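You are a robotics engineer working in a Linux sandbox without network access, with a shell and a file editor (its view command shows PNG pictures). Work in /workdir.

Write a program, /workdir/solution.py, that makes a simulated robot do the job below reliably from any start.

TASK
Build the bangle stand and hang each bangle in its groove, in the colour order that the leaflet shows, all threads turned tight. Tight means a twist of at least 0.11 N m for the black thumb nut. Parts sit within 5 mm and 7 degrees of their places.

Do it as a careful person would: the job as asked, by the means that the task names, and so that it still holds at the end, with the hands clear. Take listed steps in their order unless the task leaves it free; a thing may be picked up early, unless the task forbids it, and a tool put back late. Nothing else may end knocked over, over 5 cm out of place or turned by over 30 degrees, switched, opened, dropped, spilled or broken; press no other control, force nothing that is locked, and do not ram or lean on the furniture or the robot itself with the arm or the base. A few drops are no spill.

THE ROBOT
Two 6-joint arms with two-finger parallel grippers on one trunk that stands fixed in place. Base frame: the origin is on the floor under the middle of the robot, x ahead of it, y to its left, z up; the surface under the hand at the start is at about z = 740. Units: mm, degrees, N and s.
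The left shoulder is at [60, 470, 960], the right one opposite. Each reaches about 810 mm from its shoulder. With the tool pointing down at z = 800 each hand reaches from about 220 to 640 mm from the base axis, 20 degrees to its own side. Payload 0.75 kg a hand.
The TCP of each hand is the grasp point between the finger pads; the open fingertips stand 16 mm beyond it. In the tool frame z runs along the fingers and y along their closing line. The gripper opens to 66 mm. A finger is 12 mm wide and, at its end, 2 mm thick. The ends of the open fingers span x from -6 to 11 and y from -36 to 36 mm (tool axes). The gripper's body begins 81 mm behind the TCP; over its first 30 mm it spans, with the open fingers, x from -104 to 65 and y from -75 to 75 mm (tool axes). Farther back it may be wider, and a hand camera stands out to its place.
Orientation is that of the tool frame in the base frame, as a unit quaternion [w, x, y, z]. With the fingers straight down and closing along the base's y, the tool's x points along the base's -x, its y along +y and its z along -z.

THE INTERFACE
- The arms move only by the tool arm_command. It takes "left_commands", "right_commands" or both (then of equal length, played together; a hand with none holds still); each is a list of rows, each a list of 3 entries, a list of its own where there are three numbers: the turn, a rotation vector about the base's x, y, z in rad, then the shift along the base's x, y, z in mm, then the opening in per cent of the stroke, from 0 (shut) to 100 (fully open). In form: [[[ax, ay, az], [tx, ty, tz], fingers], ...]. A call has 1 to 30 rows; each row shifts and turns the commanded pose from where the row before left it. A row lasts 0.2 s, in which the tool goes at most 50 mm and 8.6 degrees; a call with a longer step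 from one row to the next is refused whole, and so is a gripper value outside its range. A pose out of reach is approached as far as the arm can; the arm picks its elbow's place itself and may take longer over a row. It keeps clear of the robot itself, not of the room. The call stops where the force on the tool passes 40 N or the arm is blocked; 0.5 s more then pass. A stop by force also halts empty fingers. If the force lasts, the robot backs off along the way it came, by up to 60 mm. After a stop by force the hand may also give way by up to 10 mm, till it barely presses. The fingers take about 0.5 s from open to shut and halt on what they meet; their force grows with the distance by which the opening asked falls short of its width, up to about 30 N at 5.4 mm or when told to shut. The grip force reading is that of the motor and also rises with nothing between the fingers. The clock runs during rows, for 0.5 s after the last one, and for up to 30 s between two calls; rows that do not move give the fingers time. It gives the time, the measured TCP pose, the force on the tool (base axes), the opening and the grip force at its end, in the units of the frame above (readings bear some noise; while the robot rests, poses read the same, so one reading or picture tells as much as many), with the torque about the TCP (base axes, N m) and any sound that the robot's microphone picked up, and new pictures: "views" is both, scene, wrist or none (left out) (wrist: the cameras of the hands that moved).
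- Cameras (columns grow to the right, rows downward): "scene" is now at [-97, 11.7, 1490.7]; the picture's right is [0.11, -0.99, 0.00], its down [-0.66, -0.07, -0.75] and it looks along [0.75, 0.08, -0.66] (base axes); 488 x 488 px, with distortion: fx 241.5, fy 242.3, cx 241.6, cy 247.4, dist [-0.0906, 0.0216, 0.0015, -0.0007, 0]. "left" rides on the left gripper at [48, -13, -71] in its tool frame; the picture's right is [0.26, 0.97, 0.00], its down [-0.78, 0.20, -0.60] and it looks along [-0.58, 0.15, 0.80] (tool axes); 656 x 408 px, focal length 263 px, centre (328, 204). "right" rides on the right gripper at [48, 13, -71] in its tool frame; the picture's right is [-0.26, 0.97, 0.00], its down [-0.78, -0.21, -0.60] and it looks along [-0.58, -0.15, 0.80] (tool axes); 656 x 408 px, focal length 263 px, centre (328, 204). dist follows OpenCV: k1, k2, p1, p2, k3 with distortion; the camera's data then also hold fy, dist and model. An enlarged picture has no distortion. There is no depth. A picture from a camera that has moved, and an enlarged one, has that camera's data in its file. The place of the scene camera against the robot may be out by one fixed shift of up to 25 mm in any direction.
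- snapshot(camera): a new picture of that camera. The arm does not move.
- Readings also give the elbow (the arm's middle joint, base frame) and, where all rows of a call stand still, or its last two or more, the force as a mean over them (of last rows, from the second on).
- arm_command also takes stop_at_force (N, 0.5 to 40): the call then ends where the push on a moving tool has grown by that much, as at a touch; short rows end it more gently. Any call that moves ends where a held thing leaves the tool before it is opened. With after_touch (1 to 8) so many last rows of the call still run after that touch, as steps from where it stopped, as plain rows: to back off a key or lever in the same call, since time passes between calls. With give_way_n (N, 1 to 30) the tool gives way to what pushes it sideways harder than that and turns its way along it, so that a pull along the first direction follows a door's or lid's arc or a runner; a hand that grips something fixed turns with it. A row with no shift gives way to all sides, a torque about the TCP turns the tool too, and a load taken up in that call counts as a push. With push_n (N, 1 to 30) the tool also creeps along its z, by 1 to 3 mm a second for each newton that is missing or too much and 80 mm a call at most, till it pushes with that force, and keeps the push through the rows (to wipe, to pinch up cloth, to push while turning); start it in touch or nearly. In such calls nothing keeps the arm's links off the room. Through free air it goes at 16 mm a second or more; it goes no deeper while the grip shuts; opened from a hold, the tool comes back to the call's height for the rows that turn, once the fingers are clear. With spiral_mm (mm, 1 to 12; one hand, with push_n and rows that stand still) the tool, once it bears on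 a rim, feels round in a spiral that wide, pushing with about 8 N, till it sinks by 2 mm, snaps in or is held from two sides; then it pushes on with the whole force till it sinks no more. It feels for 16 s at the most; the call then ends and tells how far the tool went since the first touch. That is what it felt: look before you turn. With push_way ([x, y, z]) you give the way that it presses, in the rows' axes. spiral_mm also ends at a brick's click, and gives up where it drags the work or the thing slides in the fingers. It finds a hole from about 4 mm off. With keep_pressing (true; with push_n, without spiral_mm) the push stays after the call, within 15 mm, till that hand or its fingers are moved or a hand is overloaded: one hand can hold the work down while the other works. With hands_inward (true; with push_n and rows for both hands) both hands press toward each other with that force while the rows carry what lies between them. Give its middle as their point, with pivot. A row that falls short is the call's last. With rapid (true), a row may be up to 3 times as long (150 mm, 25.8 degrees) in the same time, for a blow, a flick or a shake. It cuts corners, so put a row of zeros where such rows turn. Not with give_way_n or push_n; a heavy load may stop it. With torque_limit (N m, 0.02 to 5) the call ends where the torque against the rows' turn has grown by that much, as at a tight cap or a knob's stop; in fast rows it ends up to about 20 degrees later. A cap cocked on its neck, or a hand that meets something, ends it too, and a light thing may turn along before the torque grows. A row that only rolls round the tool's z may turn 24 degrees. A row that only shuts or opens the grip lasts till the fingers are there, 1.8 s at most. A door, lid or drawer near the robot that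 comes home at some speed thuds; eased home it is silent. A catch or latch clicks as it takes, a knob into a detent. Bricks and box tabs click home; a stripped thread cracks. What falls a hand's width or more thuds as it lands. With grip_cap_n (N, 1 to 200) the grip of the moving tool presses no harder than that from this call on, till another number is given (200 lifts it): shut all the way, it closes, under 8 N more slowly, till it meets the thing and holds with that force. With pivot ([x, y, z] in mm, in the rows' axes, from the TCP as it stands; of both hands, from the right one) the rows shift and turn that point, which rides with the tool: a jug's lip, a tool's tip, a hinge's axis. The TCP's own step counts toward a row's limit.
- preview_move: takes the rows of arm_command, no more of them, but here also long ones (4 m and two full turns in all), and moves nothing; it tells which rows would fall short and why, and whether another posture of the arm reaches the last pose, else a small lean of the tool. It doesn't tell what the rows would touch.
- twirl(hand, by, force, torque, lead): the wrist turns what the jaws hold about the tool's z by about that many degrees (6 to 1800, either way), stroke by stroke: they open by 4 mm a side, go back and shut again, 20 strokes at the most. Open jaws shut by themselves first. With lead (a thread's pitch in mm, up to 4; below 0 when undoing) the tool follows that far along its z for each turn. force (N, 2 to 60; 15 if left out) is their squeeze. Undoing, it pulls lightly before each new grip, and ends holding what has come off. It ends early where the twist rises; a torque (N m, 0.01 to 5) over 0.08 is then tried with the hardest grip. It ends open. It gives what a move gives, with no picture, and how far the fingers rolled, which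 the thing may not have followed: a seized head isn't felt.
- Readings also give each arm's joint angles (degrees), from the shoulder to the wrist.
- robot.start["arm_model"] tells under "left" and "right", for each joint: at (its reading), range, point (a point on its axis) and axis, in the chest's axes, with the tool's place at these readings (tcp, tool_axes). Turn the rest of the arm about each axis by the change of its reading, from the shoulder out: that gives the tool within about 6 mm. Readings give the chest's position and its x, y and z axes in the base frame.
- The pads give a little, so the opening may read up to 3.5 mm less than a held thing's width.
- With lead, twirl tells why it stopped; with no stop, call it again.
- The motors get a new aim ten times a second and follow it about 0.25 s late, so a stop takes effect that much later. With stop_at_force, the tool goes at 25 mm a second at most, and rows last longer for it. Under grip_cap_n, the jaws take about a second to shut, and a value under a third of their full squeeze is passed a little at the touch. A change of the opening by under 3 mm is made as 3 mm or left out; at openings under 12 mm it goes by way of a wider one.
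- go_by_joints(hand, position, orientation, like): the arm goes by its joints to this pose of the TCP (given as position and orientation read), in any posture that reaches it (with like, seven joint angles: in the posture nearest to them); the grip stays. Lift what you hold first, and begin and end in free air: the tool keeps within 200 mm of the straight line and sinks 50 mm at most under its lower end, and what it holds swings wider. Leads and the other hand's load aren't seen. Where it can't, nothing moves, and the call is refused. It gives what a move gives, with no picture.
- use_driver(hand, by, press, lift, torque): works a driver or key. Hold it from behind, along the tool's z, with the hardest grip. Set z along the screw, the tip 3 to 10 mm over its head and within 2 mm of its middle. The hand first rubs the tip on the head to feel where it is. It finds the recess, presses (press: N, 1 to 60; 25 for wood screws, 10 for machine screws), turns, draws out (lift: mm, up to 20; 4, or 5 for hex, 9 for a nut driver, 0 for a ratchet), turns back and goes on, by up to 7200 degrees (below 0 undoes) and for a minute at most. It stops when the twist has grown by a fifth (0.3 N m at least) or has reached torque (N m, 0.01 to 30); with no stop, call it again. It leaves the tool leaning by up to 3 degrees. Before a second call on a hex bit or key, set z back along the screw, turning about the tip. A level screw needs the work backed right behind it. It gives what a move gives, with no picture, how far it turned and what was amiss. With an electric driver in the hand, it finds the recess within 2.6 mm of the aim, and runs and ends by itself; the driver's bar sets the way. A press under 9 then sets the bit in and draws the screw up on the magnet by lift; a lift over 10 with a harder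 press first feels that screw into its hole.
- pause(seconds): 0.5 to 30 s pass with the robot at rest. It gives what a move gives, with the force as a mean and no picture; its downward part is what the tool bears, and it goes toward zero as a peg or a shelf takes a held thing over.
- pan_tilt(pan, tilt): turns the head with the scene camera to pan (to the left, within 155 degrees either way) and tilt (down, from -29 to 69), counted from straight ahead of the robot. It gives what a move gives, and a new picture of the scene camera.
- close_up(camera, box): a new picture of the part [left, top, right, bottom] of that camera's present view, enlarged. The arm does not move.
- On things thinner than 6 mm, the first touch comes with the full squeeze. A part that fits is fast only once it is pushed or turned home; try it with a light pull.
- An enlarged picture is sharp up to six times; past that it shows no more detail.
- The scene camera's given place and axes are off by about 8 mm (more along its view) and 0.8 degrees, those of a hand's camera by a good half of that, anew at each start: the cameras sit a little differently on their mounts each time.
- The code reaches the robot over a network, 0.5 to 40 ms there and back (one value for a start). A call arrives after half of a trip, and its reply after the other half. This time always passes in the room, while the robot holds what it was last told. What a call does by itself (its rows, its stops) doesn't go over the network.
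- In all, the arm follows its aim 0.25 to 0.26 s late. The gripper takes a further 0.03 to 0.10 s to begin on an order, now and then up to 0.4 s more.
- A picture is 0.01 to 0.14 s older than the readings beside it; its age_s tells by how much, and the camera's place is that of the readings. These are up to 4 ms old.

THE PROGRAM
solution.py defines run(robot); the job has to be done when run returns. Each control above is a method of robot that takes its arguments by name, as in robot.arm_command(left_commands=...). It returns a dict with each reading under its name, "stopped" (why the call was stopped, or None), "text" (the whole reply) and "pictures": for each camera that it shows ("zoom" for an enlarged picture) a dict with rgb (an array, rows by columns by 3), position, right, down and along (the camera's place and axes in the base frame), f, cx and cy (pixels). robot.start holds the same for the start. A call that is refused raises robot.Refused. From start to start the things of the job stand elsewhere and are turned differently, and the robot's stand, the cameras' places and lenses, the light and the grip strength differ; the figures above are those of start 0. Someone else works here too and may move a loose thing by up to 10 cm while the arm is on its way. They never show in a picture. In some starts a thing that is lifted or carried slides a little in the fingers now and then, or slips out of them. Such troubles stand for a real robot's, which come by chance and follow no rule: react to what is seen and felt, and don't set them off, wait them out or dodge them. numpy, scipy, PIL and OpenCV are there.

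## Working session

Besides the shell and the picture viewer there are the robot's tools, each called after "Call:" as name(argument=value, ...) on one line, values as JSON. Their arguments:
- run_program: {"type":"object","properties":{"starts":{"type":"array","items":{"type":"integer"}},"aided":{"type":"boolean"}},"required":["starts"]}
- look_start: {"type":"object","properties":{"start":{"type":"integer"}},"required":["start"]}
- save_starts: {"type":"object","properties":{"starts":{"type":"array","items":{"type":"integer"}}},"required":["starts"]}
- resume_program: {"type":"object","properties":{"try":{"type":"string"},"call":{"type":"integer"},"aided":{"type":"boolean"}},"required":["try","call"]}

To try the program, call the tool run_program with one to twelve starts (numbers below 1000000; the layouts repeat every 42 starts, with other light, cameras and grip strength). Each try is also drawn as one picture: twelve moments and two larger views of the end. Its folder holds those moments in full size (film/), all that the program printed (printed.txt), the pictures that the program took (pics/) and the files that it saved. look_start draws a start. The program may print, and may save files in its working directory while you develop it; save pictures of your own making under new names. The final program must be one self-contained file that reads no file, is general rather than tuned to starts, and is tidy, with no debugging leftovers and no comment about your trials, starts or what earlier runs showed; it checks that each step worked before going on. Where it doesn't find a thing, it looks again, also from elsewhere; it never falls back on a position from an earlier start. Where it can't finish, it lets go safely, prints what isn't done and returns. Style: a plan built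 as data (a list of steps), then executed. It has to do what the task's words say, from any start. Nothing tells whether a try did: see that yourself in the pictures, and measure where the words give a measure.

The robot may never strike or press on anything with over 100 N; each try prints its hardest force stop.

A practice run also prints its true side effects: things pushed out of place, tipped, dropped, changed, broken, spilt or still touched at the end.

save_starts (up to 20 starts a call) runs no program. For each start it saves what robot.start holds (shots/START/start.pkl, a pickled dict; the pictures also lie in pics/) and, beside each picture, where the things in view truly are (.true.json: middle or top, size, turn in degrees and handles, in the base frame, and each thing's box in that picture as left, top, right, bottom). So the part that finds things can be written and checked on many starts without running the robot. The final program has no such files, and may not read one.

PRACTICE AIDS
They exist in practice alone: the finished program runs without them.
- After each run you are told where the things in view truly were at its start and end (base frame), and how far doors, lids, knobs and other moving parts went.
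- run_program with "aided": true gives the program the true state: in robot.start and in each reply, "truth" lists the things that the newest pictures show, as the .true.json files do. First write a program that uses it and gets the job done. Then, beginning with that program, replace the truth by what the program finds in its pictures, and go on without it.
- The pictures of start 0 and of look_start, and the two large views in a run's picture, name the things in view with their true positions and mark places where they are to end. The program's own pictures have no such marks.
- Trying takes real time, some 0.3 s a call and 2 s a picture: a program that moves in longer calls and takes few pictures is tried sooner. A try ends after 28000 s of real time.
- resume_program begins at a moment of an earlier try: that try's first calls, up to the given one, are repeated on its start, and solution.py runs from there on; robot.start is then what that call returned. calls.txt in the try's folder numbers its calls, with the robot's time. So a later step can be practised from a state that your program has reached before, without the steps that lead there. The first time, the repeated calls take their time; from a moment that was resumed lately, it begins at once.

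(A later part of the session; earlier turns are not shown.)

```bash
cd /workdir; cat src/40_parts.py; for s in 386 401; do echo == $s; tail -25 runs/047_start$s/log.txt | cut -c1-170; done
```

```text
# ------------------------------------------------------------------- parts

TABLE, TRAY_FLOOR, FOOT_TOP, WALL_Y = 740.0, 748.0, 764.0, -610.0
FINGERTIP, PAD_X = 16.0, 2.7


def hsv(colour):
    return np.moveaxis(cv2.cvtColor(colour.astype(np.float32), cv2.COLOR_RGB2HSV), -1, 0)


def paint(hue, width, least, most=1.01, darkest=30):
    """The test for a colour: its hue within a width, and its saturation within bounds."""
    def material(colour):
        own, saturation, value = hsv(colour)
        return (np.abs(wrap(own - hue)) < width) & (saturation > least) & (saturation < most) & (value > darkest)
    return material


def is_black(colour):
    return colour.max(-1) < 80


def is_glossy_black(colour):
    return colour.max(-1) < 105


def is_dark(colour):
    return colour.max(-1) < 125


def is_white(colour):
    return (colour.min(-1) > 100) & (colour.min(-1) > 0.9 * colour.max(-1))


def is_steel(colour):
    return colour[..., 0] - colour[..., 2] < 0.14 * colour.max(-1)


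is_wood, is_velvet = paint(31, 17, 0.22, 0.68), paint(262, 26, 0.09, 0.32)
is_cream = paint(45, 32, 0.04, 0.26, 75)
BANGLE_PAINT = {"red": paint(1, 11, 0.45), "orange": paint(24, 11, 0.66), "yellow": paint(49, 11, 0.62),
                "green": paint(115, 28, 0.33), "teal": paint(179, 20, 0.33), "blue": paint(224, 18, 0.38),
                "purple": paint(275, 22, 0.35), "pink": paint(333, 15, 0.25), "white": is_white, "black": is_black}


def finger(side, width, reach):
    """The last stretch of a finger, in the tool's frame."""
    inner = side * width / 2
    return Block((-2.35 - 0.32 * reach, 7.75 + 0.2 * reach, inner + side * 0.083 * reach,
                  inner + side * (1.6 + 0.435 * reach), FINGERTIP - reach),
                 (-2.35, 7.75, inner, inner + side * 1.6, FINGERTIP), reach / 16, open_ends=[0])


@lru_cache(maxsize=None)
def fingers(width):
    roots = [Block((-24, 28, side * (width / 2 + 4), side * (width / 2 + 28), -81),
                   (-18, 25, side * (width / 2 + 3), side * (width / 2 + 22), -24)) for side in (-1, 1)]
    return Shape(Skin([finger(side, width, 56) for side in (-1, 1)] + roots, is_black))


# The rest of a hand: the fingers' rail, the wrist, the motor and the camera.
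PALM = {hand: Shape(Skin([box(36, 152, -88, -62), box(68, 50, -200, -85, x=-4), box(71, 44, -128, -86, x=-70.5),
                          box(51, 28, -86, -60, x=40.5, y=13 * side)], is_black)) for hand, side in SIDE.items()}
ARM_LINK = Shape(Skin([Tube(32, -20, 300, step=8)], is_black))

HAND_POINTS = {hand: np.vstack([palm.points[::8], fingers(66).corners]) for hand, palm in PALM.items()}
DECK = np.array([187.0, 842.0])     # the x and z of the edge of the robot's own deck, as the motors read them

# Fixtures. A tray's frame is the middle of its floor, x away from the robot.
TRAY_HALF = np.array([130.5, 110.5])
TRAY = Shape(hull=[box(*2 * TRAY_HALF, -8, 0)])
POST_HOLDER = Shape(Skin([box(32, 190, 0, 24, x=102)], is_black))
POST_SLOTS = [shift(102, y, 2) for y in (-68, 0, 68)]
FULL_HOLDER = Shape(*POST_HOLDER.skins, Skin([box(16, 16, 24, 58, x=102, y=y, open_ends=[1]) for y in (-68, 0, 68)],
                                             is_wood, WOOD_HUE))
RACK = Shape(hull=[box(40, 200, 0, 16, x=x) for x in (11, -81)])
RACK_SLOTS = [shift(x, y, 29) for x in (11, -81) for y in range(-84, 85, 42)]
SIGN_HOLDER = Shape(Skin([box(22, 82, 0, 12, x=102, y=-62)], is_wood, WOOD_HUE))
SIGN_SLOTS = [shift(102, -62, 2)]
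LEAFLET = Shape(hull=[Block((0, 150, -220, 220, 0), (76, 78, -220, 220, 297))])

# The foot's frame: the middle of its top face, x from the sign's slot toward the tall post's hole.
HOLE_X = {"short": -65.0, "middling": 15.0, "tall": 95.0}
SLOT_X, HOLE_DEPTH, SLOT_DEPTH = -105.0, 18.0, 9.0
FOOT_HALF = np.array([120.0, 80.0])
FOOT_LIPS = np.vstack([hole_lips([x, 0, -1.2], 16.4) for x in HOLE_X.values()])
FOOT = Shape(Skin([box(*2 * FOOT_HALF, -21, 0, 4.0)], is_wood, WOOD_HUE, lambda eye: FOOT_LIPS))

POST_LENGTH = {"short": 102.0, "middling": 152.0, "tall": 202.0}
TENON, STUD, HUB, THREAD = 30.0, 14.0, 32.0, 6.0
ROLL_HALF = {"long": 105.0, "short": 67.0}
INNER, OUTER = 43.0, 81.0
HUB_LIPS = np.vstack([hole_lips([0, 0, side * 14.8], 10.4, 2.0) for side in (1, -1)])
BANGLE_RADIUS, BANGLE_BORE, GROOVE_RADIUS = 29.75, 25.0, 12.5

# What there is to know of a kind of part. lift is how far it has to rise out of its holder. gates are the heights
# over its place at which it enters something, and stop is the one at which pushing ends. flips turn it into the
# other poses that look most like its own. A round part has an axis. leans are rests against other things.
Kind = namedtuple("Kind", "shape grasps symmetries rests lift gates stop flips axis leans",
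                  defaults=((), 0.0, [], None, []))

# A grasp: the tool's pose in the part's frame once it is held, what the gripper then reads, how wide it opens
# around the part, and a lean that the tool may have while taking it.
Grasp = namedtuple("Grasp", "cost pose width opening lean", defaults=(IDENTITY,))


def pinch(point, yaw, tilt, depth):
    """The tool's pose whose fingertips reach this deep past a point."""
    return tool_pose(point, yaw, tilt) @ shift(-PAD_X, 0, depth - FINGERTIP)


def rest(height, period, step, **turns):
    return shift(z=height) @ turned(**turns), np.arange(0, period, step)


def post_kind(length):
    """The frame is the middle of the lower end. Above the shoulder come the tenon and the stud.

    Grasps from which the hand's camera sees it end on cost more.
    """
    shoulder = length - STUD - TENON
    wood = [box(16, 16, 0, shoulder), box(10, 10, shoulder, shoulder + TENON - 1.2, 2.0)]
    shape = Shape(Skin(wood, is_wood, WOOD_HUE),
                  Skin([Tube(3, length - STUD, length - 0.8, step=1.0, rims=())], is_steel, -WOOD_HUE))
    grasps = [Grasp(1.5 * (10 <= tilt <= 30), pinch([0, 0, shoulder - 10], 0, tilt, 5), 15.0, 30)
              for tilt in range(-70, 71, 10)]
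    grasps += [Grasp(4, pinch([0, 0, height], 0, side * tilt, 2), 15.0, 26)
               for height in (shoulder - 10, shoulder / 2) for side in (-1, 1) for tilt in range(50, 131, 10)]
    return Kind(shape, grasps, [turned(z=yaw) for yaw in range(0, 360, 90)],
                [rest(0, 90, 15), rest(8, 360, 5, x=90)], 40, [HOLE_DEPTH])


def roll_kind(half):
    """The frame is the middle of the hub, y along the roll and z along the hub's hole."""
    bounds = [HUB / 2] + [y + side * 10.5 for y in (INNER, OUTER) if y < half for side in (-1, 1)] + [half - 3.5, half]
    radii = [15, GROOVE_RADIUS] * (len(bounds) // 2 - 1) + [15, 11]
    velvet = [Tube(radius, *sorted([side * start, side * end]), axis=1, rims=[side] * (end > half - 4))
              for radius, start, end in zip(radii, bounds, bounds[1:]) for side in (-1, 1)]
    hub = box(HUB, HUB, -HUB / 2, HUB / 2, 2.0)
    shape = Shape(Skin([hub], is_wood, WOOD_HUE, lambda eye: HUB_LIPS[HUB_LIPS[:, 2] * unit(eye)[2] > 6]),
                  Skin(velvet, is_velvet, rim=paint(305, 68, 0.05, 0.3, 15)), hull=[hub, Tube(15, -half, half, axis=1)])
    grasps = [Grasp(cost, pinch([0, 0, height], 90, tilt, 6), 31.2, opening)
              for tilt in range(-50, 51, 5) for cost, height, opening in ((0, 3, 46), (1.5, 10, 40))]
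    grasps += [Grasp(6, turned(y=roll) @ pinch([0, y, 0], 90, tilt, 5), 29.0, 42)
               for y in (-25, 25) for roll in range(-90, 91, 15) for tilt in (-20, 0, 20)]
    return Kind(shape, grasps, [turned(y=over, z=yaw) for over in (0, 180) for yaw in (0, 180)],
                [rest(HUB / 2, 180, 5)], 55, [TENON + STUD, TENON], flips=[turned(y=y) for y in range(30, 180, 30)])


def nut_kind():
    """The frame is the middle of the knurled head, z away from the collar."""
    out = Tube(3.1, 0, 1).spokes(1.2)
    mouths = [edge_rows(3.1 * out + z * EZ, np.cross(EZ, out), -out, LIP) for z in (5, -9)]
    shape = Shape(Skin([Tube(10.8, -5, 5, step=1.5), Tube(7.5, -9, -5, step=1.5)], is_black, DARK_HUE,
                       lambda eye: mouths[int(eye[2] < 0)][:len(out) * (abs(unit(eye)[2]) > 0.4)], rim=is_glossy_black))
    holds = (0, 0, 33), (1.5, 2, 28), (4, 5, 28), (1.5, -2, 28), (4, -5, 28)
    grasps = [Grasp(cost, pinch([0, 0, height], 0, tilt, 4), 20.4, opening) for tilt in range(-175, 181, 5)
              for cost, height, opening in holds if height * np.cos(rad(tilt)) > -0.4 * abs(height) - 0.1]
    faces = [shift(z=-2) @ turned(x=x) @ pinch([0, 0, 0], 0, 0, 3) for x in (-90, 90)]
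    grasps += [Grasp(4 + back / 2, pose @ shift(z=-back), 13.2, 25) for pose in faces for back in (0, 5)]
    grasps += [Grasp(6, pose, 13.2, 28, turn_about(PAD_X * EX, rad(lean) * EZ)) for pose in faces for lean in (-14, 14)]
    return Kind(shape, grasps, [turned(z=yaw) for yaw in range(0, 360, 8)],
                [rest(9, 1, 1), rest(10.8, 360, 15, x=90), rest(5, 1, 1, x=180)], 45, [STUD - 3], THREAD,
                [shift(z=-2) @ turned(x=180) @ shift(z=2)], EZ, [rest(12, 360, 45, x=25), rest(9, 360, 45, x=155)])


def sign_kind():
    """The frame is the middle of the lower edge. Both faces bear the same print, with a heading along the top."""
    grasps = [Grasp((lean / 8) ** 2, pinch([0, 0, 39], yaw, tilt, 5), 3.0, 22,
                    turn_about([0, 0, FINGERTIP - 5], rad(lean) * EX) if lean else IDENTITY)
              for yaw in (-90, 90) for tilt in range(-45, 46, 15) for lean in range(-24, 25, 4)]
    grasps += [Grasp(3, pinch([0, side * yaw / 4, 36], yaw, -side * tilt, 5), 3.0, 22)
               for yaw in (-90, 90) for side in (-1, 1) for tilt in range(20, 86, 5)]
    return Kind(Shape(Skin([box(4, 66, 0, 44, 2.0)], is_cream, stroke=2.5)), grasps, [IDENTITY],
                [rest(0, 180, 6), rest(2, 180, 6, y=90)], 30, [SLOT_DEPTH])


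def fallen_sign_kind():
    """A sign that lies flat can only be taken across its edges, and stood on end. The frame is that end's middle."""
    grasps = [Grasp(0, pinch([side * (1.4 - 5 * np.cos(rad(tilt))), 0, 50], 0, side * tilt, 0), 43.2, 57)
              for side in (-1, 1) for tilt in range(30, 86, 5)]
    symmetries = [turn_about(33 * EZ, rad(x) * EX) @ turned(z=z) for x in (0, 180) for z in (0, 180)]
    return Kind(Shape(Skin([box(4, 44, 0, 66, 2.0)], is_cream, stroke=2.5)), grasps, symmetries,
                [rest(2, 180, 6, y=90)], 30, [SLOT_DEPTH])


def bangle_kind(material):
    """The frame is the ring's middle, y along its axis. It is held by its faces; if flat, across or by its wall."""
    wall = (BANGLE_RADIUS + BANGLE_BORE) / 2
    grasps = [Grasp(0, pinch([0, 0, wall], 0, 0, 4.5), 11.2, 25)]
    grasps += [Grasp(cost, turned(x=90) @ pinch([0, y, 2], 0, tilt, 3), width, opening)
               for cost, y, width, opening in ((2, 0, 58.7, 66), (4, wall, 4.0, 18)) for tilt in range(-70, 71, 10)]
    ring = Tube(BANGLE_RADIUS, -6, 6, BANGLE_BORE, axis=1)
    leans = [rest(BANGLE_RADIUS * np.cos(rad(x)) + 6 * np.sin(rad(x)), 360, step, x=x)
             for x, step in ((25, 15), (55, 20))]
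    return Kind(Shape(Skin([ring], material, DARK_HUE if material is is_black else None)), grasps,
                [turned(y=roll) @ turned(z=yaw) for roll in range(0, 360, 8) for yaw in (0, 180)],
                [rest(BANGLE_RADIUS, 180, 10), rest(6, 1, 1, x=90)], 45, axis=EY, leans=leans)


def foot_kind():
    """It is too heavy to carry about. It is slid, pinched between an end face and the nearest hole."""
    grasps = [Grasp(cost + (tilt / 40) ** 2, pinch([x, 0, 0], yaw, tilt, 7 - abs(tilt) / 20), width, width + 13)
              for x, width, cost in ((-96.6, 46.8, 0), (111.6, 16.4, 0.5))
              for yaw in (-90, 90) for tilt in range(-30, 31, 15)]
    return Kind(FOOT, grasps, [IDENTITY], [], 0)


def likest(kind, pose, wanted):
    """Of the poses in which a part looks as it does in this one, the nearest to the one wanted."""
    pose = max((pose @ symmetry for symmetry in kind.symmetries), key=lambda twin: (twin * wanted)[:3, :3].sum())
    return pose if kind.axis is None else pose @ frame(rot(kind.axis * (kind.axis @ rotvec(inv(pose) @ wanted))))


KINDS = {"foot": foot_kind(), "sign": sign_kind(), "fallen sign": fallen_sign_kind(), "nut": nut_kind(),
         **{f"{size} post": post_kind(length) for size, length in POST_LENGTH.items()},
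         **{f"{size} roll": roll_kind(half) for size, half in ROLL_HALF.items()},
         **{f"{colour} bangle": bangle_kind(material) for colour, material in BANGLE_PAINT.items()}}
ON_END = shift(0, 22, 33) @ turned(x=90)     # a sign's own frame, in that of a fallen one

# The leaflet. Each tier has a post, a roll, and bangles in the grooves from the viewer's left to right.
GROOVES = (OUTER, INNER, -INNER, -OUTER)
TIERS = {"low": ("short", "long", ("red", "orange", "yellow", "green")),
         "middle": ("middling", "long", ("teal", "blue", "purple", "pink")),
         "top": ("tall", "short", (None, "white", "black", None))}

# A place takes a kind of part, at an offset from the part in another place. Once filled, it may bar the way to a third.
Place = namedtuple("Place", "part parent offset bars", defaults=(None,))
PLACES = {
    "sign": Place("sign", "foot", shift(SLOT_X, 0, -SLOT_DEPTH)),
    **{f"{post} post": Place(f"{post} post", "foot", shift(HOLE_X[post], 0, -HOLE_DEPTH))
       for post, _, _ in TIERS.values()},
    **{f"{tier} roll": Place(f"{roll} roll", f"{post} post", shift(z=POST_LENGTH[post] - STUD - TENON + HUB / 2))
       for tier, (post, roll, _) in TIERS.items()},
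    **{f"{tier} nut": Place("nut", f"{tier} roll", shift(z=TENON + STUD - HUB / 2 - 1)) for tier in reversed(TIERS)},
    **{f"{colour} bangle": Place(f"{colour} bangle", f"{tier} roll", shift(0, y, GROOVE_RADIUS - BANGLE_BORE),
                                 f"{colours[1 if y > 0 else 2]} bangle" if distance == OUTER else None)
       for distance in (INNER, OUTER) for tier, (_, _, colours) in TIERS.items()
       for colour, y in zip(colours, GROOVES) if colour and abs(y) == distance},
}
HOVER = 20.0     # how far a part waits before the place where it goes in or on


def on_foot(name):
    """The pose of a place in the foot's frame."""
    return IDENTITY if name == "foot" else on_foot(PLACES[name].parent) @ PLACES[name].offset


def way_in(name):
    """In a place's own frame, where the part's way ends while it is held, and where that way begins."""
    place = PLACES[name]
    kind = KINDS[place.part]
    if kind.gates:
        return kind.stop * EZ, (kind.gates[0] + HOVER) * EZ
    groove, end = place.offset[1, 3], KINDS[PLACES[place.parent].part].shape.corners[:, 1].max()
    centred = (BANGLE_BORE - GROOVE_RADIUS + 1.5) * EZ
    return centred, centred + (np.sign(groove) * (end + HOVER + 2) - groove) * EY
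== 386
   132 find sign [474.7, -49.1, 741.7] ([490.8, -64.8, 740.8], [-1.0, 0.0, 0.0])
Trying to put the sign in its place: the sign cannot be taken where it lies
   136   identify sign [469.6, -49.0, 746.0] 1.24
   137   identify sign [447.7, -41.1, 766.0] 0.8
   138   identify sign [348.4, -50.9, 786.0] 0.6
   139   identify sign [360.4, -49.0, 766.0] 0.58
   139 find sign [475.5, -49.0, 740.9] ([490.4, -64.8, 741.2], [-1.0, 0.0, 0.0])
Trying to put the sign in its place: the sign cannot be taken where it lies
   143   identify sign [469.2, -48.9, 746.0] 1.23
   144   identify sign [447.3, -41.0, 766.0] 0.83
   145   identify sign [348.0, -50.8, 786.0] 0.59
   146   identify sign [360.0, -49.0, 766.0] 0.59
   147   identify sign [336.1, -60.9, 766.0] 0.65
   148   identify sign [453.3, -162.1, 766.0] 0.0
   148 find sign [475.1, -48.9, 741.4] ([490.3, -64.7, 741.4], [-1.0, 0.0, 0.0])
Trying to put the sign in its place: the sign cannot be taken where it lies
   152   identify sign [471.0, -48.9, 746.0] 1.23
   153   identify sign [447.2, -41.0, 766.0] 0.79
   154   identify sign [347.9, -50.8, 786.0] 0.56
   155   identify sign [359.9, -48.9, 766.0] 0.58
   156   identify sign [344.4, -52.8, 766.0] 0.53
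   156 find sign [475.0, -48.9, 741.6] ([490.2, -64.7, 741.4], [-1.0, 0.0, 0.0])
Trying to put the sign in its place: the sign cannot be taken where it lies
GAVE UP
real 601
== 401
   128 sight left True 1.0 302 chg [0.2, 0.0] res [[0.3, 0.0]]
   129 travel right [447.8, -259.1, 860.8] tilt 0 q [32, 25, 94, -4, 60, 26] off [-3.0, -2.4, 2.1]
   130 sight_part [-1.3, -0.0, 1.1] 0.7 0.89 71
   132 settle [3.1, 0.6, 2.0] -> [0.5, 0.9, 0.5] 0.6 n 1 
   134 grip 11.5
   136 travel right [467.7, -514.0, 838.6] tilt 0 q [-2, 21, 106, -5, 52, -4] off [0.8, 0.5, -0.2]
Trying to put the sign in its place: the right arm was stopped: stopped in row 1 (right hand): the held thing left the tool; the commanded pose is now the measured one
   139 travel right [452.1, -303.9, 860.8] tilt 1 q [26, 22, 99, -3, 58, 16] off [2.4, -1.2, 5.4]
   140 sight_part [-0.2, -0.1, 1.1] 2.1 0.69 44
   144 settle [3.4, 0.8, 5.5] -> [0.2, -0.0, 0.5] 0.3 n 3 
   146 grip 11.5
   148 travel right [483.3, -514.0, 834.2] tilt 24 q [-2, 39, 79, -6, 85, -3] off [-1.0, -1.6, 1.1]
   153 travel right [483.1, -239.0, 805.8] tilt 30 q [43, 36, 94, -43, 50, 102] off [2.5, -0.3, 3.9]
   154 sight_part [-6.4, 4.4, 2.2] 5.5 0.63 62
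   156 settle [-0.3, -2.4, 0.4] -> [0.1, -0.3, -0.3] 0.3 n 1 
   158 grip 43.2
   161 travel right [331.0, -105.8, 839.7] tilt 60 q [52, 23, 133, 161, 36, 6] off [3.4, 2.5, 0.3]
   165 measure [(0.37, 126), (1.0, 357)] chg [5.8, 3.0] at [0.5, -2.4, 33.8] [0.3, 2.0, 1.3] drift [1.4, 0.2, 0.5] par [0.2, 0.0]
   169 measure [(0.89, 272), (0.98, 350)] chg [3.8, 2.0] at [-9.9, -0.7, 34.8] [1.9, 11.0, 1.9] drift [3.9, 0.3, 0.6] par [0.2, 0.0]
Trying to put the sign in its place: there is no room to put the sign down
Trying to put the sign in its place: there is no room to put the sign down
Trying to put the sign in its place: there is no room to put the sign down
Trying to put the sign in its place: there is no room to put the sign down
GAVE UP
real 782
```

```bash
cd /workdir; ls runs/047_start386 | head -30; ls runs/047_start386/film; cat src/55_planning.py
```

```text
calls.txt
film
film.png
log.pkl
log.txt
mark_0.pkl
mark_1.pkl
mark_2.pkl
mark_3.pkl
mark_4.pkl
mark_5.pkl
mark_6.pkl
matches.pkl
o0104_take.jpg
pics
printed.txt
solution.py
survey.jpg
00_0s.png
01_13s.png
02_26s.png
03_38s.png
04_50s.png
05_62s.png
06_68s.png
07_81s.png
08_92s.png
09_107s.png
10_125s.png
11_133s.png


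# ---------------------------------------------------------------- planning

ROOMY = 45.0             # a gap that needs no further thought
LONGEST_REACH = 602.0    # from the shoulder to the wrist
STANDOFF = 45.0          # how far the tool stays back along its fingers before and after a grasp
TOO_NEAR, SETTING_ASIDE = 3.3, 6.0      # the cost from which a part counts as in the way, and that of moving it
PARK = {"left": tool_pose([290, 440, 1060]), "right": tool_pose([290, -430, 1060])}


class Space:
    """What an arm has to keep clear of: things as (shape, pose) pairs, the table and the side wall."""

    def __init__(self, things, room=True):
        self.points = np.vstack([put(pose, shape.points) for shape, pose in things]).T.copy()
        self.broad, self.room = [(shape, inv(pose)) for shape, pose in things if shape.radius > 130], room

    def gap(self, shape, pose):
        corners = put(pose, shape.corners)
        low, high = corners.min(0), corners.max(0)
        close = self.points.T[((self.points > low[:, None] - ROOMY) & (self.points < high[:, None] + ROOMY)).all(0)]
        gaps = [other.gap(put(back, corners)) for other, back in self.broad]
        gaps += [low[2] - TABLE, low[1] - WALL_Y] * self.room
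        return min([shape.gap(put(inv(pose), close)) if len(close) else ROOMY, ROOMY, *gaps])


def moving_bodies(arm, q):
    bodies = arm.bodies(q, max(arm.width, arm.opening))[:3]
    return bodies + ([(arm.load.shape, bodies[0][1] @ arm.held)] if arm.load else [])


def raised(arm, q, back, height):
    """The joints with the tool drawn back, and it and its load lifted to a height; nearer in, if that needs it."""
    tool = arm.links_at(q)[-1]
    lowest = min(put(pose, shape.corners)[:, 2].min() for shape, pose in moving_bodies(arm, q)) - back * tool[2, 2]
    tool = shift(z=max(0, height - lowest)) @ tool @ shift(z=-back)
    inward = unit((arm.shoulder - put(tool, -HAND * EZ)) * [1, 1, 0])
    options = (arm.joints_for(shift(*pull * inward) @ tool) for pull in range(0, 150, 10))
    return next((option for option in options if arm.allows(option)), q)


def paced(arm, vias, step=44.0):
    """Joint angles for each row of a move through vias, gathering and losing speed at its ends."""
    fine = np.vstack([np.linspace(a, b, 10, endpoint=False) for a, b in zip(vias, vias[1:])] + [vias[-1]])
    poses = [links(arm.hand, q)[-1] for q in fine]
    rows = np.cumsum([0] + [max(np.divide(apart(a, b), (step, 7.6))) for a, b in zip(poses, poses[1:])])
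    steps = np.arange(int(rows[-1]) + 3)
    speeds = np.minimum(1, np.minimum((steps + 1) / 2.5, (len(steps) - steps) / 4))
    return np.array([np.interp(np.cumsum(speeds) / speeds.sum() * rows[-1], rows, angles) for angles in fine.T]).T


def detours(arm):
    """Joint angles to pass through: none, those of the arm's parking place, then some all over its side."""
    yield []
    yield [arm.joints_for(PARK[arm.hand])]
    for x, y, z in product((260, 400), (120, 300), (980, 1120)):
        point = np.array([x, y * SIDE[arm.hand], z])
        q = arm.joints_for(tool_pose(point, yaw_of(point - arm.shoulder), 20))
        if arm.allows(q):
            yield [q]


def clearance(space, arm, end, margin):
    """The test for by how much joint angles on the way to an end miss a margin, or as much of it as the ends allow."""
    ends = [(np.array([space.gap(*body) for body in moving_bodies(arm, q)]), arm.links_at(q)[-1]) for q in (arm.q, end)]

    def shortfall(q):
        if not arm.allows(q, -2):
            return np.inf
        bodies = moving_bodies(arm, q)
        needs = np.min([gaps - 2 + 0.2 * apart(bodies[0][1], pose)[0] for gaps, pose in ends], axis=0)
        return (np.minimum(needs, margin) - [space.gap(*body) for body in bodies]).max()
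    return shortfall


def route(space, arm, end, margin):
    """A path to some joint angles that passes over everything with a margin; or None."""
    shortfall, best = clearance(space, arm, end, margin), (0.6 * margin, None)

    def worst_on(path):
        worst, samples = 0.0, np.vstack([path, (path + np.vstack([arm.q, path[:-1]])) / 2])
        for q in samples[np.argsort(np.arange(len(samples)) % 5, kind="stable")]:
            if (worst := max(worst, shortfall(q))) >= best[0]:
                break
        return worst

    for number, detour in enumerate(detours(arm)):
        for back, height in product((0, 60), (820, 880, 935, 985, 1040)):
            if best[0] <= 0 or number > 1 and best[1] is not None:
                return best[1]
            path = paced(arm, [arm.q, raised(arm, arm.q, back, height), *detour, raised(arm, end, back, height), end])
            best = min(best, (worst_on(path), path), key=first)
    return best[1]


def low_route(space, arm, end, margin, edge):
    """A path to some joint angles that keeps a load low, well inside the table's edge and within easy reach; or None.

    It leads through a lattice of spots for the load. At each, the wrist has made a share of its turn.
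    """
    shortfall, middle = clearance(space, arm, end, margin), put(arm.held, arm.load.shape.middle)
    ends = np.array([put(arm.links_at(q)[-1], middle) for q in (arm.q, end)])
    low, high = ends.min(0) - 140, ends.max(0) + 150
    lattice = np.mgrid[low[0]:high[0]:55, low[1]:high[1]:55, TABLE + 65:TABLE + 300:45].reshape(3, -1).T
    spots = np.vstack([ends + z * EZ for z in (0, 25, 50, 80, 120)] + [lattice])
    away = np.maximum(norm((spots[:, None] - ends)[..., :2], axis=-1) - 20, 0.1)
    shares, heights, insets = away[:, 0] / away.sum(1), spots[:, 2] - TABLE, put(inv(edge), spots)[:, 0]
    reaches = np.min([norm((spots - other.shoulder)[:, :2], axis=1) for other in arm.arms], axis=0)
    risks = heights / 500 + np.exp(-np.maximum(insets, 0) / (20 + heights / 3)) + np.exp((reaches - 740) / 50)
    lengths = norm(spots[:, None] - spots, axis=-1)
    turns = np.abs(shares[:, None] - shares) * deg(norm((end - arm.q)[3:]))
    tolls = (10 + np.hypot(lengths, 4 * turns)) * (risks[:, None] + risks) * (lengths < 135)

    @lru_cache(maxsize=None)
    def joints(stop):
        if stop < 2:
            return (arm.q, end)[stop]
        q = arm.q + shares[stop] * (end - arm.q)
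        for _ in range(5):
            here = put(arm.links_at(q)[-1], middle)
            q[:3] += np.linalg.solve(arm.slopes(q, here)[3:, :3], spots[stop] - here).clip(-0.4, 0.4)
        return q if norm(spots[stop] - here) < 10 and shortfall(q) <= 0 else None

    @lru_cache(maxsize=None)
    def is_clear(a, b):
        count = int((lengths[a, b] + 3 * turns[a, b]) / 20) + 3
        return all(shortfall(q) < 3 for q in np.linspace(joints(a), joints(b), count)[1:-1])

    for _ in range(300):
        onward, stops = dijkstra(csr_matrix(tolls), indices=1, return_predecessors=True)[1], [0]
        if onward[0] < 0:
            break
        while stops[-1] != 1:
            stops.append(onward[stops[-1]])
        if closed := [stop for stop in stops if joints(stop) is None]:
            tolls[closed] = tolls[:, closed] = 0
        elif blocked := next((leg for leg in zip(stops, stops[1:]) if not is_clear(*leg)), None):
            tolls[blocked] = tolls[blocked[::-1]] = 0
        else:
            return paced(arm, [joints(stop) for stop in stops], 32)
    return None


def reach_cost(arm, wrists):
    reach = norm(wrists - arm.shoulder, axis=-1)
    return np.where(reach < LONGEST_REACH, (np.maximum(reach - 540, 0) / 32) ** 2, np.inf)


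def strain(arm, tools, tilt=0.0):
    """A rough cost of tool poses: for a long reach, a slant other than the one wanted, and being like a failed one."""
    slant = deg(np.arccos(np.clip(-tools[..., 2, 2], -1, 1)))
    cost = reach_cost(arm, tools[..., :3, 3] - HAND * tools[..., :3, 2]) + ((slant - tilt) / 40) ** 2
    for pose in arm.failures:
        close = norm(tools[..., :3, 3] - pose[:3, 3], axis=-1) < 70
        cost += 1.5 * close * np.exp(3 * ((tools[..., :3, :3] * pose[:3, :3]).sum((-2, -1)) - 3))
    return cost


def nearness(space, arm, tools, opening, slack=0.0):
    """The cost of passing through tool poses, for what comes near the hand; infinite if it touches."""
    cost = 0.0
    for shape, enough in ((PALM[arm.hand], 20), (fingers(opening), 7)):
        gap = enough
        for tool in tools:
            gap = min(gap, space.gap(shape, tool) - slack)
            if gap < enough / 25:
                return np.inf
        cost += 0.8 * (enough / gap - 1)
    return cost


def tightness(space, arm, tools, opening):
    """The cost of passing through tool poses, for the hand and the arm; infinite if it cannot be done."""
    cost = nearness(space, arm, tools, opening)
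    if cost == np.inf:
        return cost
    joints = [arm.joints_for(tool) for tool in tools[:3]]
    if not all(arm.allows(q, 4) and space.gap(*arm.bodies(q)[2]) > 15 for q in joints):
        return np.inf
    if np.ptp(joints, axis=0).max() > rad(60):
        return np.inf
    return cost + 0.5 * (np.abs(joints)[:, [3, 5]].max() / rad(150)) ** 4


class Visit:
    """The ways in which an arm can hold a part at one pose, by grasp and symmetry.

    way is the shift that takes the part from there into free air. movable are parts that may be set aside first.
    """

    def __init__(self, space, arm, pose, way, symmetries, grasps, taking=False, tilt=0.0, movable=()):
        self.space, self.arm, self.way, self.symmetries, self.grasps = space, arm, way, symmetries, grasps
        self.movable, self.blockers = {part: Space([(part.shape, part.pose)], room=False) for part in movable}, {}
        holds = np.array([grasp.pose @ grasp.lean if taking else grasp.pose for grasp in grasps])
        self.tools = pose @ np.array(symmetries)[None] @ holds[:, None]
        self.cost = np.max([strain(arm, tools, tilt) for tools in
                            (self.tools, shift(*way) @ self.tools, self.tools @ shift(z=-STANDOFF))], axis=0)
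        self.cost += np.array([grasp.cost * taking for grasp in grasps])[:, None]
        self.examined = np.zeros(self.cost.shape, bool)

    def examine(self, *option):
        tool, opening = self.tools[option], self.grasps[option[0]].opening
        tools = [tool, shift(*self.way) @ tool, tool @ shift(z=-STANDOFF), tool @ shift(z=-STANDOFF / 2)]
        tools += [shift(*share * self.way) @ tool for share in np.linspace(0, 1, int(norm(self.way) / 25) + 2)[1:-1]]
        self.cost[option] += tightness(self.space, self.arm, tools, opening)
        self.examined[option] = True
        if self.cost[option] < np.inf:
            costs = {part: nearness(space, self.arm, tools, opening, 3.0) for part, space in self.movable.items()}
            self.blockers[option] = [part for part, cost in costs.items() if cost > TOO_NEAR]
            self.cost[option] += SETTING_ASIDE * len(self.blockers[option])
            self.cost[option] += max([0] + [cost for cost in costs.values() if cost <= TOO_NEAR])


Choice = namedtuple("Choice", "cost arm grasp symmetries blockers")
NO_CHOICE = Choice(np.inf, None, None, None, None)


def choose(*visits, effort=4000, limit=np.inf):
    """The cheapest grasp that serves all these visits of one arm, with the symmetry for each."""
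    for count in range(effort + 1):
        surcharge = np.inf if count == effort else 0.015 * count
        costs = [visit.cost + np.where(visit.examined, 0, surcharge) for visit in visits]
        totals = sum(cost.min(1) for cost in costs)
        grasp = totals.argmin()
        if totals[grasp] >= limit:
            return NO_CHOICE
        best = [(visit, cost[grasp].argmin()) for visit, cost in zip(visits, costs)]
        unknown = [(visit, index) for visit, index in best if not visit.examined[grasp, index]]
        if not unknown:
            return Choice(totals[grasp], visits[0].arm, visits[0].grasps[grasp],
                          [visit.symmetries[index] for visit, index in best], visits[0].blockers[grasp, best[0][1]])
        unknown[0][0].examine(grasp, unknown[0][1])
```

View /workdir/runs/047_start386/film/11_133s.png

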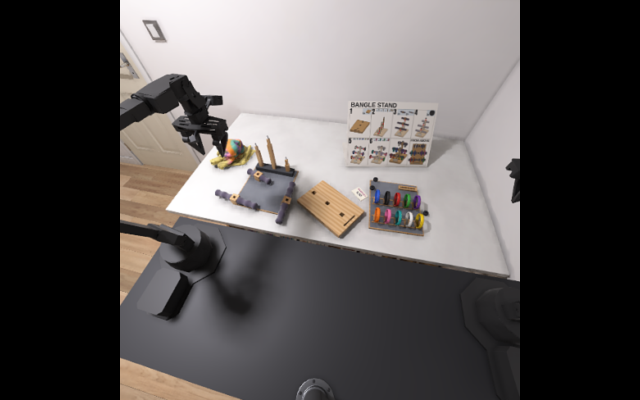

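```bash
cd /workdir; cat dev/t_sign.py; cat dev/trial.py | head -150
```

```text
from rp import *
import glob,time
rng=np.random.default_rng(int(sys.argv[1]))
for d in sorted(glob.glob('/workdir/runs/04[56]_*'))[int(sys.argv[1])::2]:
    R=Run.__new__(Run);R.dir=d;b=R.mark(5);p=next(p for p in b.parts if p.name=='sign');src=p.pose[:3,3]
    for a in b.arms: a.failures=[]
    p.kind=KINDS['fallen sign'];p.shape=p.kind.shape;p.place=None;o2=[]
    pl=[[round(angle_between(g.pose[:3,2],-EZ)*np.sign(g.pose[0,2])) for g in p.kind.grasps if choose(place_visit(b,a,p,'sign',[g])).arm] for a in b.arms]
    n=0
    while n<4:
        s=src+rng.random()*(b.target('sign')[:3,3]-src)+rng.normal(0,50,3);s[2]=b.ground(s);P=level(s,rng.uniform(0,180))@shift(-33,0,0)@p.kind.rests[0][0]
        if Space(b.things(p)).gap(p.shape,shift(z=3)@P)<2.5 or any(b.ground(c)!=s[2] for c in put(P,p.shape.corners)): continue
        n+=1;p.pose=P;c=direct_choice(b,p,P,'sign')
        if not c.arm:
            t=time.time();m=best_detour(b,p,'sign',np.inf)
            o2.append(([round(float(min(99,choose(pick_visit(b,a,p,P,True)).cost))) for a in b.arms],round(float(min(999,m.cost))),round(time.time()-t),round(Space(b.things(p),room=False).gap(p.shape,shift(z=9)@P)),int(s[2])))
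    print(d[-3:],[(min([x for x in l if x>0],default=0),max(l,default=0),len(l)) for l in pl],o2)
"dev: runs the plan with logging"
import sys,os,time,pickle,traceback;sys.path.insert(0,'/workdir/dev')
os.environ['OMP_NUM_THREADS']=os.environ['OPENBLAS_NUM_THREADS']='1'
import lib
from lib import *
from rec import Rec
cv2.setNumThreads(1)
S={'rb':None,'n':0,'step':'','matches':[]}
def say(*a): print(f"  {S['rb'].calls():4d}",*a,flush=True)
def r1(v): return np.round(np.asarray(v,float),1).tolist()
def name_of(shape): return next((n for n,k in KINDS.items() if k.shape is shape),None) or next((n for n in('FULL_HOLDER','TRAY','POST_HOLDER','RACK','SIGN_HOLDER','LEAFLET') if getattr(lib,n) is shape),'?')
def wrapm(cls,name):
    def deco(f):
        old=getattr(cls,name);setattr(cls,name,lambda *a,**k:f(old,*a,**k))
    return deco
@wrapm(View,'__init__')
def _(old,self,p,pose,white): old(self,p,pose,white);self.call=S['rb'].calls();self.meta=({k:p[k] for k in('f','cx','cy')},white)
@wrapm(lib,'match')
def _(old,guesses,views,others=(),reaches=(12,6,3,2)):
    d=old(guesses,views,others,reaches);S['last']=guesses[0].all=(guesses,views,others,d)
    S['matches'].append((S['step'],next(n for n in (sys._getframe(i).f_code.co_name for i in range(2,9)) if n not in('fit','<listcomp>','_','<lambda>','<genexpr>','best_fit','best_with')),[(name_of(g.shape),g.start,g.doubt,g.about,g.pose,g.share,g.count) for g in guesses],[(v.call,v.meta,v.pose,v.slack,np.packbits(v.blind[::4,::4])) for v in views],[(name_of(s),p) for s,p in others if name_of(s)!='?'],reaches,d))
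    return d
def overlay(tag):
    guesses,views,others,d=S['last'];ims=[]
    for v,m in zip(views,d):
        items=[(g.shape,m@g.pose) for g in guesses];ims.append(cv2.resize(draw(v,items,others=[(s,m@p) for s,p in others]),None,fx=408/v.size[1],fy=408/v.size[1],interpolation=cv2.INTER_AREA))
    cv2.imwrite(f"o{S['rb'].calls():04d}_{tag}.jpg",np.hstack(ims),[1,88])
@wrapm(Bench,'measure')
def _(old,self,arm,part,pose,name,doubt):
    g,d=old(self,arm,part,pose,name,doubt);G,_,_,D=S['last']=g.all;T=self.target(name);rel=inv(T)@likest(part.kind,g.pose,T)
    say('measure',[(round(float(x.share),2),int(x.count)) for x in G],'chg',r1(apart(g.pose,pose)),'at',r1(rel[:3,3]),r1(deg(rotvec(rel))),'drift',[r1(norm(put(m,g.about)-g.about)) for m in D],'par',r1(apart(G[1].pose,G[1].start)));overlay(name.replace(' ','_'));return g,d
@wrapm(Bench,'sight_part')
def _(old,self,arm,part):
    P=part.pose;seen=old(self,arm,part);G,V,O,D=S['last'];g=Guess(part.shape,seen,EXACT).fit(V,O,(2,))
    say('sight_part',r1(put(seen,part.shape.middle)-put(P,part.shape.middle)),r1(apart(seen,P)[1]),round(g.share,2),g.count);overlay('take');return seen
@wrapm(Bench,'find')
def _(old,self,part,cam,c,reach):
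    r=old(self,part,cam,c,reach);say('find',part.name,r1(c),r and (r1(part.pose[:3,3]),r1(part.pose[2,:3])));return r
@wrapm(Bench,'identify')
def _(old,self,part,view,spot,reach,starts=()):
    r=old(self,part,view,spot,reach,starts);say('  identify',part.name,r1(spot),round(r[0],2));return r
@wrapm(Bench,'locate_foot')
def _(old,self,expected=None):
    P=self.foot.pose;old(self,expected);g=S['last'][0][0]
    if self.foot.pose is not P or g.share<.6: say('foot',r1(self.foot.pose[:2,3]),r1(yaw_of(self.foot.pose[:3,0])),round(g.share,2),'vs expected',r1(apart(self.foot.pose,P if expected is None else expected)))
@wrapm(Arm,'sight')
def _(old,self,*a):
    P=self.pose;ok=old(self,*a);g=S['last'][0][0];res=[]
    for q,rd,m,i in self.sights:
        c,_=self.camera_slopes(q,rd);res.append(r1(apart(m,c)))
    say('sight',self.hand,ok,round(g.share,2),g.count,'chg',r1(apart(P,self.pose)),'res',res if len(res)==8 else res[-1:]);return ok
@wrapm(Arm,'settle')
def _(old,self,pose,point=None,**k):
    c=S['rb'].calls();local=np.zeros(3) if point is None else put(inv(pose),point);m0=twist(pose@inv(self.pose),put(self.pose,local))
    ok=old(self,pose,point,**k);m=twist(pose@inv(self.pose),put(self.pose,local))
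    if S['rb'].calls()>c: say('settle',r1(-m0[3:]),'->',r1(-m[3:]),r1(deg(norm(m[:3]))),'n',S['rb'].calls()-c,'' if ok else 'NO')
    return ok
@wrapm(Arm,'go')
def _(old,self,free=True,**o):
    if self.load and free and not o and len(self.rows)>=10 and S.get('drop') and S['step'] not in S['dropped'] and S['step'].startswith('put'):
        S['dropped'].add(S['step']);fam=self.load.name.split()[-1];k=int(S['rng'].integers(3,min(28,len(self.rows)-2)))
        at=self.pose[:3,3]+np.sum([x[1] for x in self.rows[:k]],0)
        if S['rng'].random()<S['drop'].get(fam,0) and at[0]>S['bench'].edge[0,3]+50:
            rows=self.rows[:k]+[[a,b,100*min(66,self.width+8)/66] for a,b,c in self.rows[k:k+2]];self.rows=[]
            S['rb'].arm_command(**{self.hand+'_commands':rows});rp=S['rb'].arm_command(**{self.hand+'_commands':[[[0,0,0],[0,0,0],0]]})
            for a in self.arms: a.read(rp)
            self.command=self.sent=self.aim(self.q,0);raise Stopped(f'DROP {self.load.name} at {at.round()}')
    r=old(self,free,**o)
    if o.get('rapid') and not free: say('stroke w',self.width,'off',r1((self.pose-self.links_at(S['end']) [-1])[:3,3]))
    return r
@wrapm(lib,'stroke')
def _(old,arm,tools,**o):
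    c=len(S['rb'].log);r=old(arm,tools,**o);say('stroke',len(tools),round(float(r[0]),2),bool(r[1]),[x[2].get('stopped')[:70] for x in S['rb'].log[c:] if x[2].get('stopped') and 'torque' not in x[2]['stopped']]);return r
@wrapm(Arm,'follow')
def _(old,self,path,rapid=False): S['end']=path[-1];return old(self,path,rapid)
@wrapm(Arm,'grip')
def _(old,self,*a): w=old(self,*a);say('grip',w);return w
@wrapm(Bench,'travel')
def _(old,self,arm,pose,*a):
    t=time.process_time();old(self,arm,pose,*a);say('travel',arm.hand,r1(pose[:3,3]),'tilt',round(angle_between(pose[:3,2],-EZ)),'q',deg(arm.q).round().astype(int).tolist(),'off',r1((arm.pose-pose)[:3,3]))
@wrapm(lib,'slide_foot')
def _(old,bench,arm,grasp,path):
    say('slide',arm.hand,r1(grasp.pose[:3,3]),'to',r1(path[-1][:2,3]),r1(yaw_of(path[-1][:3,0])),len(path));old(bench,arm,grasp,path)
@wrapm(lib,'lettering')
def _(old,v,pose): r=old(v,pose);say('lettering',round(float(r),3));return r
@wrapm(lib,'turning_range')
def _(old,bench,nut): r=old(bench,nut);say('turning',r[0].hand,r[1],r1(r[2][[0,-1]]));return r
def picture(b,tag):
    v=b.head.look(np.vstack([square(p[:3,3],140) for s,p in b.fixtures if s is TRAY]),0);cv2.imwrite(f'{tag}.jpg',draw(v,[t for t in b.things() if t[0] is not RACK],sc=2.5))
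def find_mark(start,marks):
    import re
    best=[]
    for m in marks:
        txt=open('/workdir/runs/'+m.split('/')[0]+('/log.txt' if int(m[:3])>36 else '/printed.txt')).read();i=int(m.split('_')[-1][:-4])
        best.append((abs(int(re.search(r'== %d .*sim (\d+)'%(i+1),txt).group(1))-start['t']),m))
    print(sorted(best));assert min(best)[0]<2;return min(best)[1]
def trial(steps=None,mark=None,attempts=6,budget=4500,drop=None):
    def run(robot):
        rb=S['rb']=Rec(robot);t0=time.time();lib.ATTEMPTS=attempts
        first_step=0;out=sys.stdout;sys.stdout=open('log.txt','w')
        if robot.start['t']<1: b=Bench(rb)
        else:
            path=find_mark(robot.start,mark);b=rb.load(path);first_step=int(path.split('_')[-1][:-4])+1;print('resumed',path)
            for p in b.parts: p.mirages=[];p.kind=KINDS[p.name]
            for a in b.arms: a.arms=b.arms;a.goal=getattr(a,'goal',IDENTITY);a.failures=[]
        S.update(drop=drop,dropped=set(),bench=b,rng=np.random.default_rng(int(1000*abs(robot.start['left_position'][1]))))
        try:
            for i,st in enumerate(PLAN+[HANDS_AWAY]):
                if i<first_step or steps and not steps(i,st) or st.needs and not b.mounted(st.needs): continue
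                S['step']=st.title;t=next((r['t'] for _,_,r in rb.log[::-1] if 't' in r),0);print(f'== {i} {st.title} (call {rb.calls()}, sim {t:.0f}, real {time.time()-t0:.0f}, cpu {time.process_time():.0f})',flush=True)
                ok=carry_out(b,st,robot.Refused)
                if st.action is survey and ok: picture(b,'survey')
                if not ok:
                    print('GAVE UP');S['bad']=S.get('bad',0)+1
                    if S['bad']>2 or not(i==6 or i>=13): break
                    with suppress(Trouble): recover(b);rest_hands(b)
                if time.time()-t0>budget: print('OUT OF TIME');break
                rb.mark(str(i),b)
        except Exception: traceback.print_exc(file=sys.stdout)
        finally: rb.save();pickle.dump(S['matches'],open('matches.pkl','wb'))
        print('real',round(time.time()-t0),flush=True);sys.stdout=out
        L=open('log.txt').read().split('\n');print('\n'.join(list(dict.fromkeys(l.replace('Trying to ','').replace(' in its place','')[:90] for l in L if l[:1] not in(' ','=','')))[-9:]))
    return run
```

```bash
cd /workdir; head -c 1500 runs/047_start386/calls.txt; echo; ls runs/047_start386/pics | wc -l; ls runs/047_start386/pics | sed -n '1,12p'; cat dev/rec.py; cat dev/lib.py; df -h /workdir | tail -1; du -sh runs
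```

```text
1 2.8 s arm_command
2 4.9 s arm_command
3 4.9 s close_up
4 5.1 s close_up
5 5.1 s close_up
6 5.2 s close_up
7 5.6 s close_up
8 5.9 s close_up
9 6.1 s close_up
10 6.4 s close_up
11 6.5 s close_up
12 6.9 s close_up
13 7.4 s close_up
14 7.8 s close_up
15 8.3 s close_up
16 8.7 s close_up
17 9.1 s close_up
18 9.8 s close_up
19 13.0 s close_up
20 13.7 s close_up
21 16.8 s close_up
22 17.5 s close_up
23 20.5 s close_up
24 23.5 s arm_command
25 24.2 s arm_command
26 24.3 s close_up
27 25.3 s arm_command
28 25.4 s close_up
29 26.4 s arm_command
30 26.5 s close_up
31 26.6 s snapshot
32 29.6 s arm_command
33 29.6 s close_up
34 29.7 s snapshot
35 32.0 s arm_command
36 32.0 s close_up
37 32.1 s close_up
38 35.1 s arm_command
39 35.1 s close_up
40 35.2 s close_up
41 38.3 s arm_command
42 38.3 s close_up
43 38.4 s close_up
44 40.9 s arm_command
45 40.9 s close_up
46 41.0 s close_up
47 43.6 s arm_command
48 43.7 s close_up
49 43.8 s close_up
50 46.9 s arm_command
51 50.1 s arm_command
52 50.8 s arm_command
53 50.8 s close_up
54 51.9 s arm_command
55 52.0 s close_up
56 53.1 s arm_command
57 53.1 s close_up
58 53.2 s snapshot
59 56.1 s arm_command
60 56.1 s close_up
61 56.2 s snapshot
62 58.6 s arm_command
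63 58.7 s close_up
64 58.8 s close_up
65 61.8 s arm_command
66 61.9 s close_up
67 62.0 s close_up
68 65.1 s arm_command
69 65.1 s close_up
70 65.2 s close_up
71 67.7 s arm_command
72 67.7 s close_up
73 67.8 s close_up
74 70.5 s arm_command
75 70.6 s close_up
76 70.7 s close_up
77 74.0 s arm_
222
000_left.json
000_left.png
000_right.json
000_right.png
000_scene.json
000_scene.png
003_zoom.json
003_zoom.png
004_zoom.json
004_zoom.png
006_zoom.json
006_zoom.png
import pickle,numpy as np,io
def statics():
    import lib
    out={}
    def walk(n,o,d):
        if type(o).__name__ in('Shape','Kind'):
            out[n]=o
            if type(o).__name__=='Kind': walk(n+'.shape',o.shape,d)
        elif isinstance(o,dict) and d<2:
            for k,v in o.items(): walk(f'{n}[{k}]',v,d+1)
    for n,o in vars(lib).items():
        if n.isupper(): walk(n,o,0)
    return out
class Rec:
    "logs every call"
    def __init__(s,robot):
        s._r=robot;s.log=[('start',{},s._strip(robot.start))];s.start=robot.start;s.Refused=robot.Refused;s.base=0
    def _strip(s,r):
        o={k:v for k,v in r.items() if k!='pictures'}
        o['pictures']={c:{k:v for k,v in p.items() if k!='rgb'} for c,p in r.get('pictures',{}).items()}
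        return o
    def __getattr__(s,n):
        f=getattr(s._r,n)
        def g(**k):
            r=f(**k);s.log.append((n,k,s._strip(r)));return r
        return g
    def save(s): pickle.dump(s.log,open('log.pkl','wb'))
    def calls(s): return s.base+len(s.log)-1
    def mark(s,name,obj):
        names={id(o):n for n,o in statics().items()}
        class P(pickle.Pickler):
            def persistent_id(_,o): return 'robot' if o is s else names.get(id(o))
        P(open(f'mark_{name}.pkl','wb')).dump((s.calls(),obj))
    def load(s,path):
        class U(pickle.Unpickler):
            def persistent_load(_,i): return s if i=='robot' else statics()[i]
        s.base,obj=U(open('/workdir/runs/'+path,'rb')).load();return obj
"dev: the library as a module"
import glob
import os
for _f in sorted(glob.glob('/workdir/src/*.py')):
  if os.path.basename(_f)<os.environ.get('UPTO','99'): exec(compile(open(_f).read(),_f,'exec'))
np.set_printoptions(precision=2,suppress=True,linewidth=170)
def draw(view,items=(),fit=None,sc=1,others=()):
    im=cv2.resize(np.clip(view.image,0,255).astype(np.uint8)[...,::-1],None,fx=sc,fy=sc,interpolation=cv2.INTER_CUBIC)
    def dot(u,c):
        u=(u+.5)*sc-.5
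        if np.abs(u).max()<5000: cv2.circle(im,(int(round(u[0]*8)),int(round(u[1]*8))),5,c,-1,cv2.LINE_AA,3)
    for shape,pose in items:
        for sk in shape.skins:
            for r in visible_edges(shape,sk,pose,view,others,0): dot(view.project(put(pose,r[:3])),(0,0,255))
        if not shape.skins:
            for p in shape.points: dot(view.project(put(pose,p)),(255,0,0))
    return im
def montage(ims,n,out='/tmp/m.png',sc=1):
    H=max(i.shape[0] for i in ims);W=max(i.shape[1] for i in ims);o=np.zeros(((len(ims)+n-1)//n*H,n*W,3),np.uint8)
    for k,i in enumerate(ims): o[k//n*H:k//n*H+i.shape[0],k%n*W:k%n*W+i.shape[1]]=i
    cv2.imwrite(out,o if sc==1 else cv2.resize(o,None,fx=sc,fy=sc,interpolation=cv2.INTER_AREA))
def grid(view,pose,half,step,tick=5,gain=1.):
    c,ok=view.plan(pose,half,step);im=np.ascontiguousarray(np.clip(c*ok[...,None]*gain,0,255).astype(np.uint8)[...,::-1])
    ov=im.copy()
    for x in np.arange(-(half[0]//tick)*tick,half[0],tick):
        u=int(round((x+half[0])/step));cv2.line(ov,(u,0),(u,im.shape[0]),(0,255,0) if x else (0,0,255),1)
        if x%(2*tick)==0:cv2.putText(im,'%d'%x,(u+1,10),0,.35,(255,255,255),1)
    for y in np.arange(-(half[1]//tick)*tick,half[1],tick):
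        u=int(round((y+half[1])/step));cv2.line(ov,(0,u),(im.shape[1],u),(0,255,0) if y else (0,0,255),1)
        if y%(2*tick)==0:cv2.putText(im,'%d'%y,(0,u-1),0,.35,(255,255,255),1)
    return cv2.addWeighted(im,.75,ov,.25,0)
def tri(*pairs):
    A=np.zeros((3,3));b=np.zeros(3)
    for v,u in pairs:
        d=unit(v.rays(u));P=np.eye(3)-np.outer(d,d);A+=P;b+=P@v.eye
    return np.linalg.solve(A,b)
def truth(s):
    import json
    return json.load(open(glob.glob(f'/workdir/shots/{s%42}/pics/*scene*.true.json')[0]))['things']
/dev/vda        252G   21G   61G  25% /
19G	runs
```

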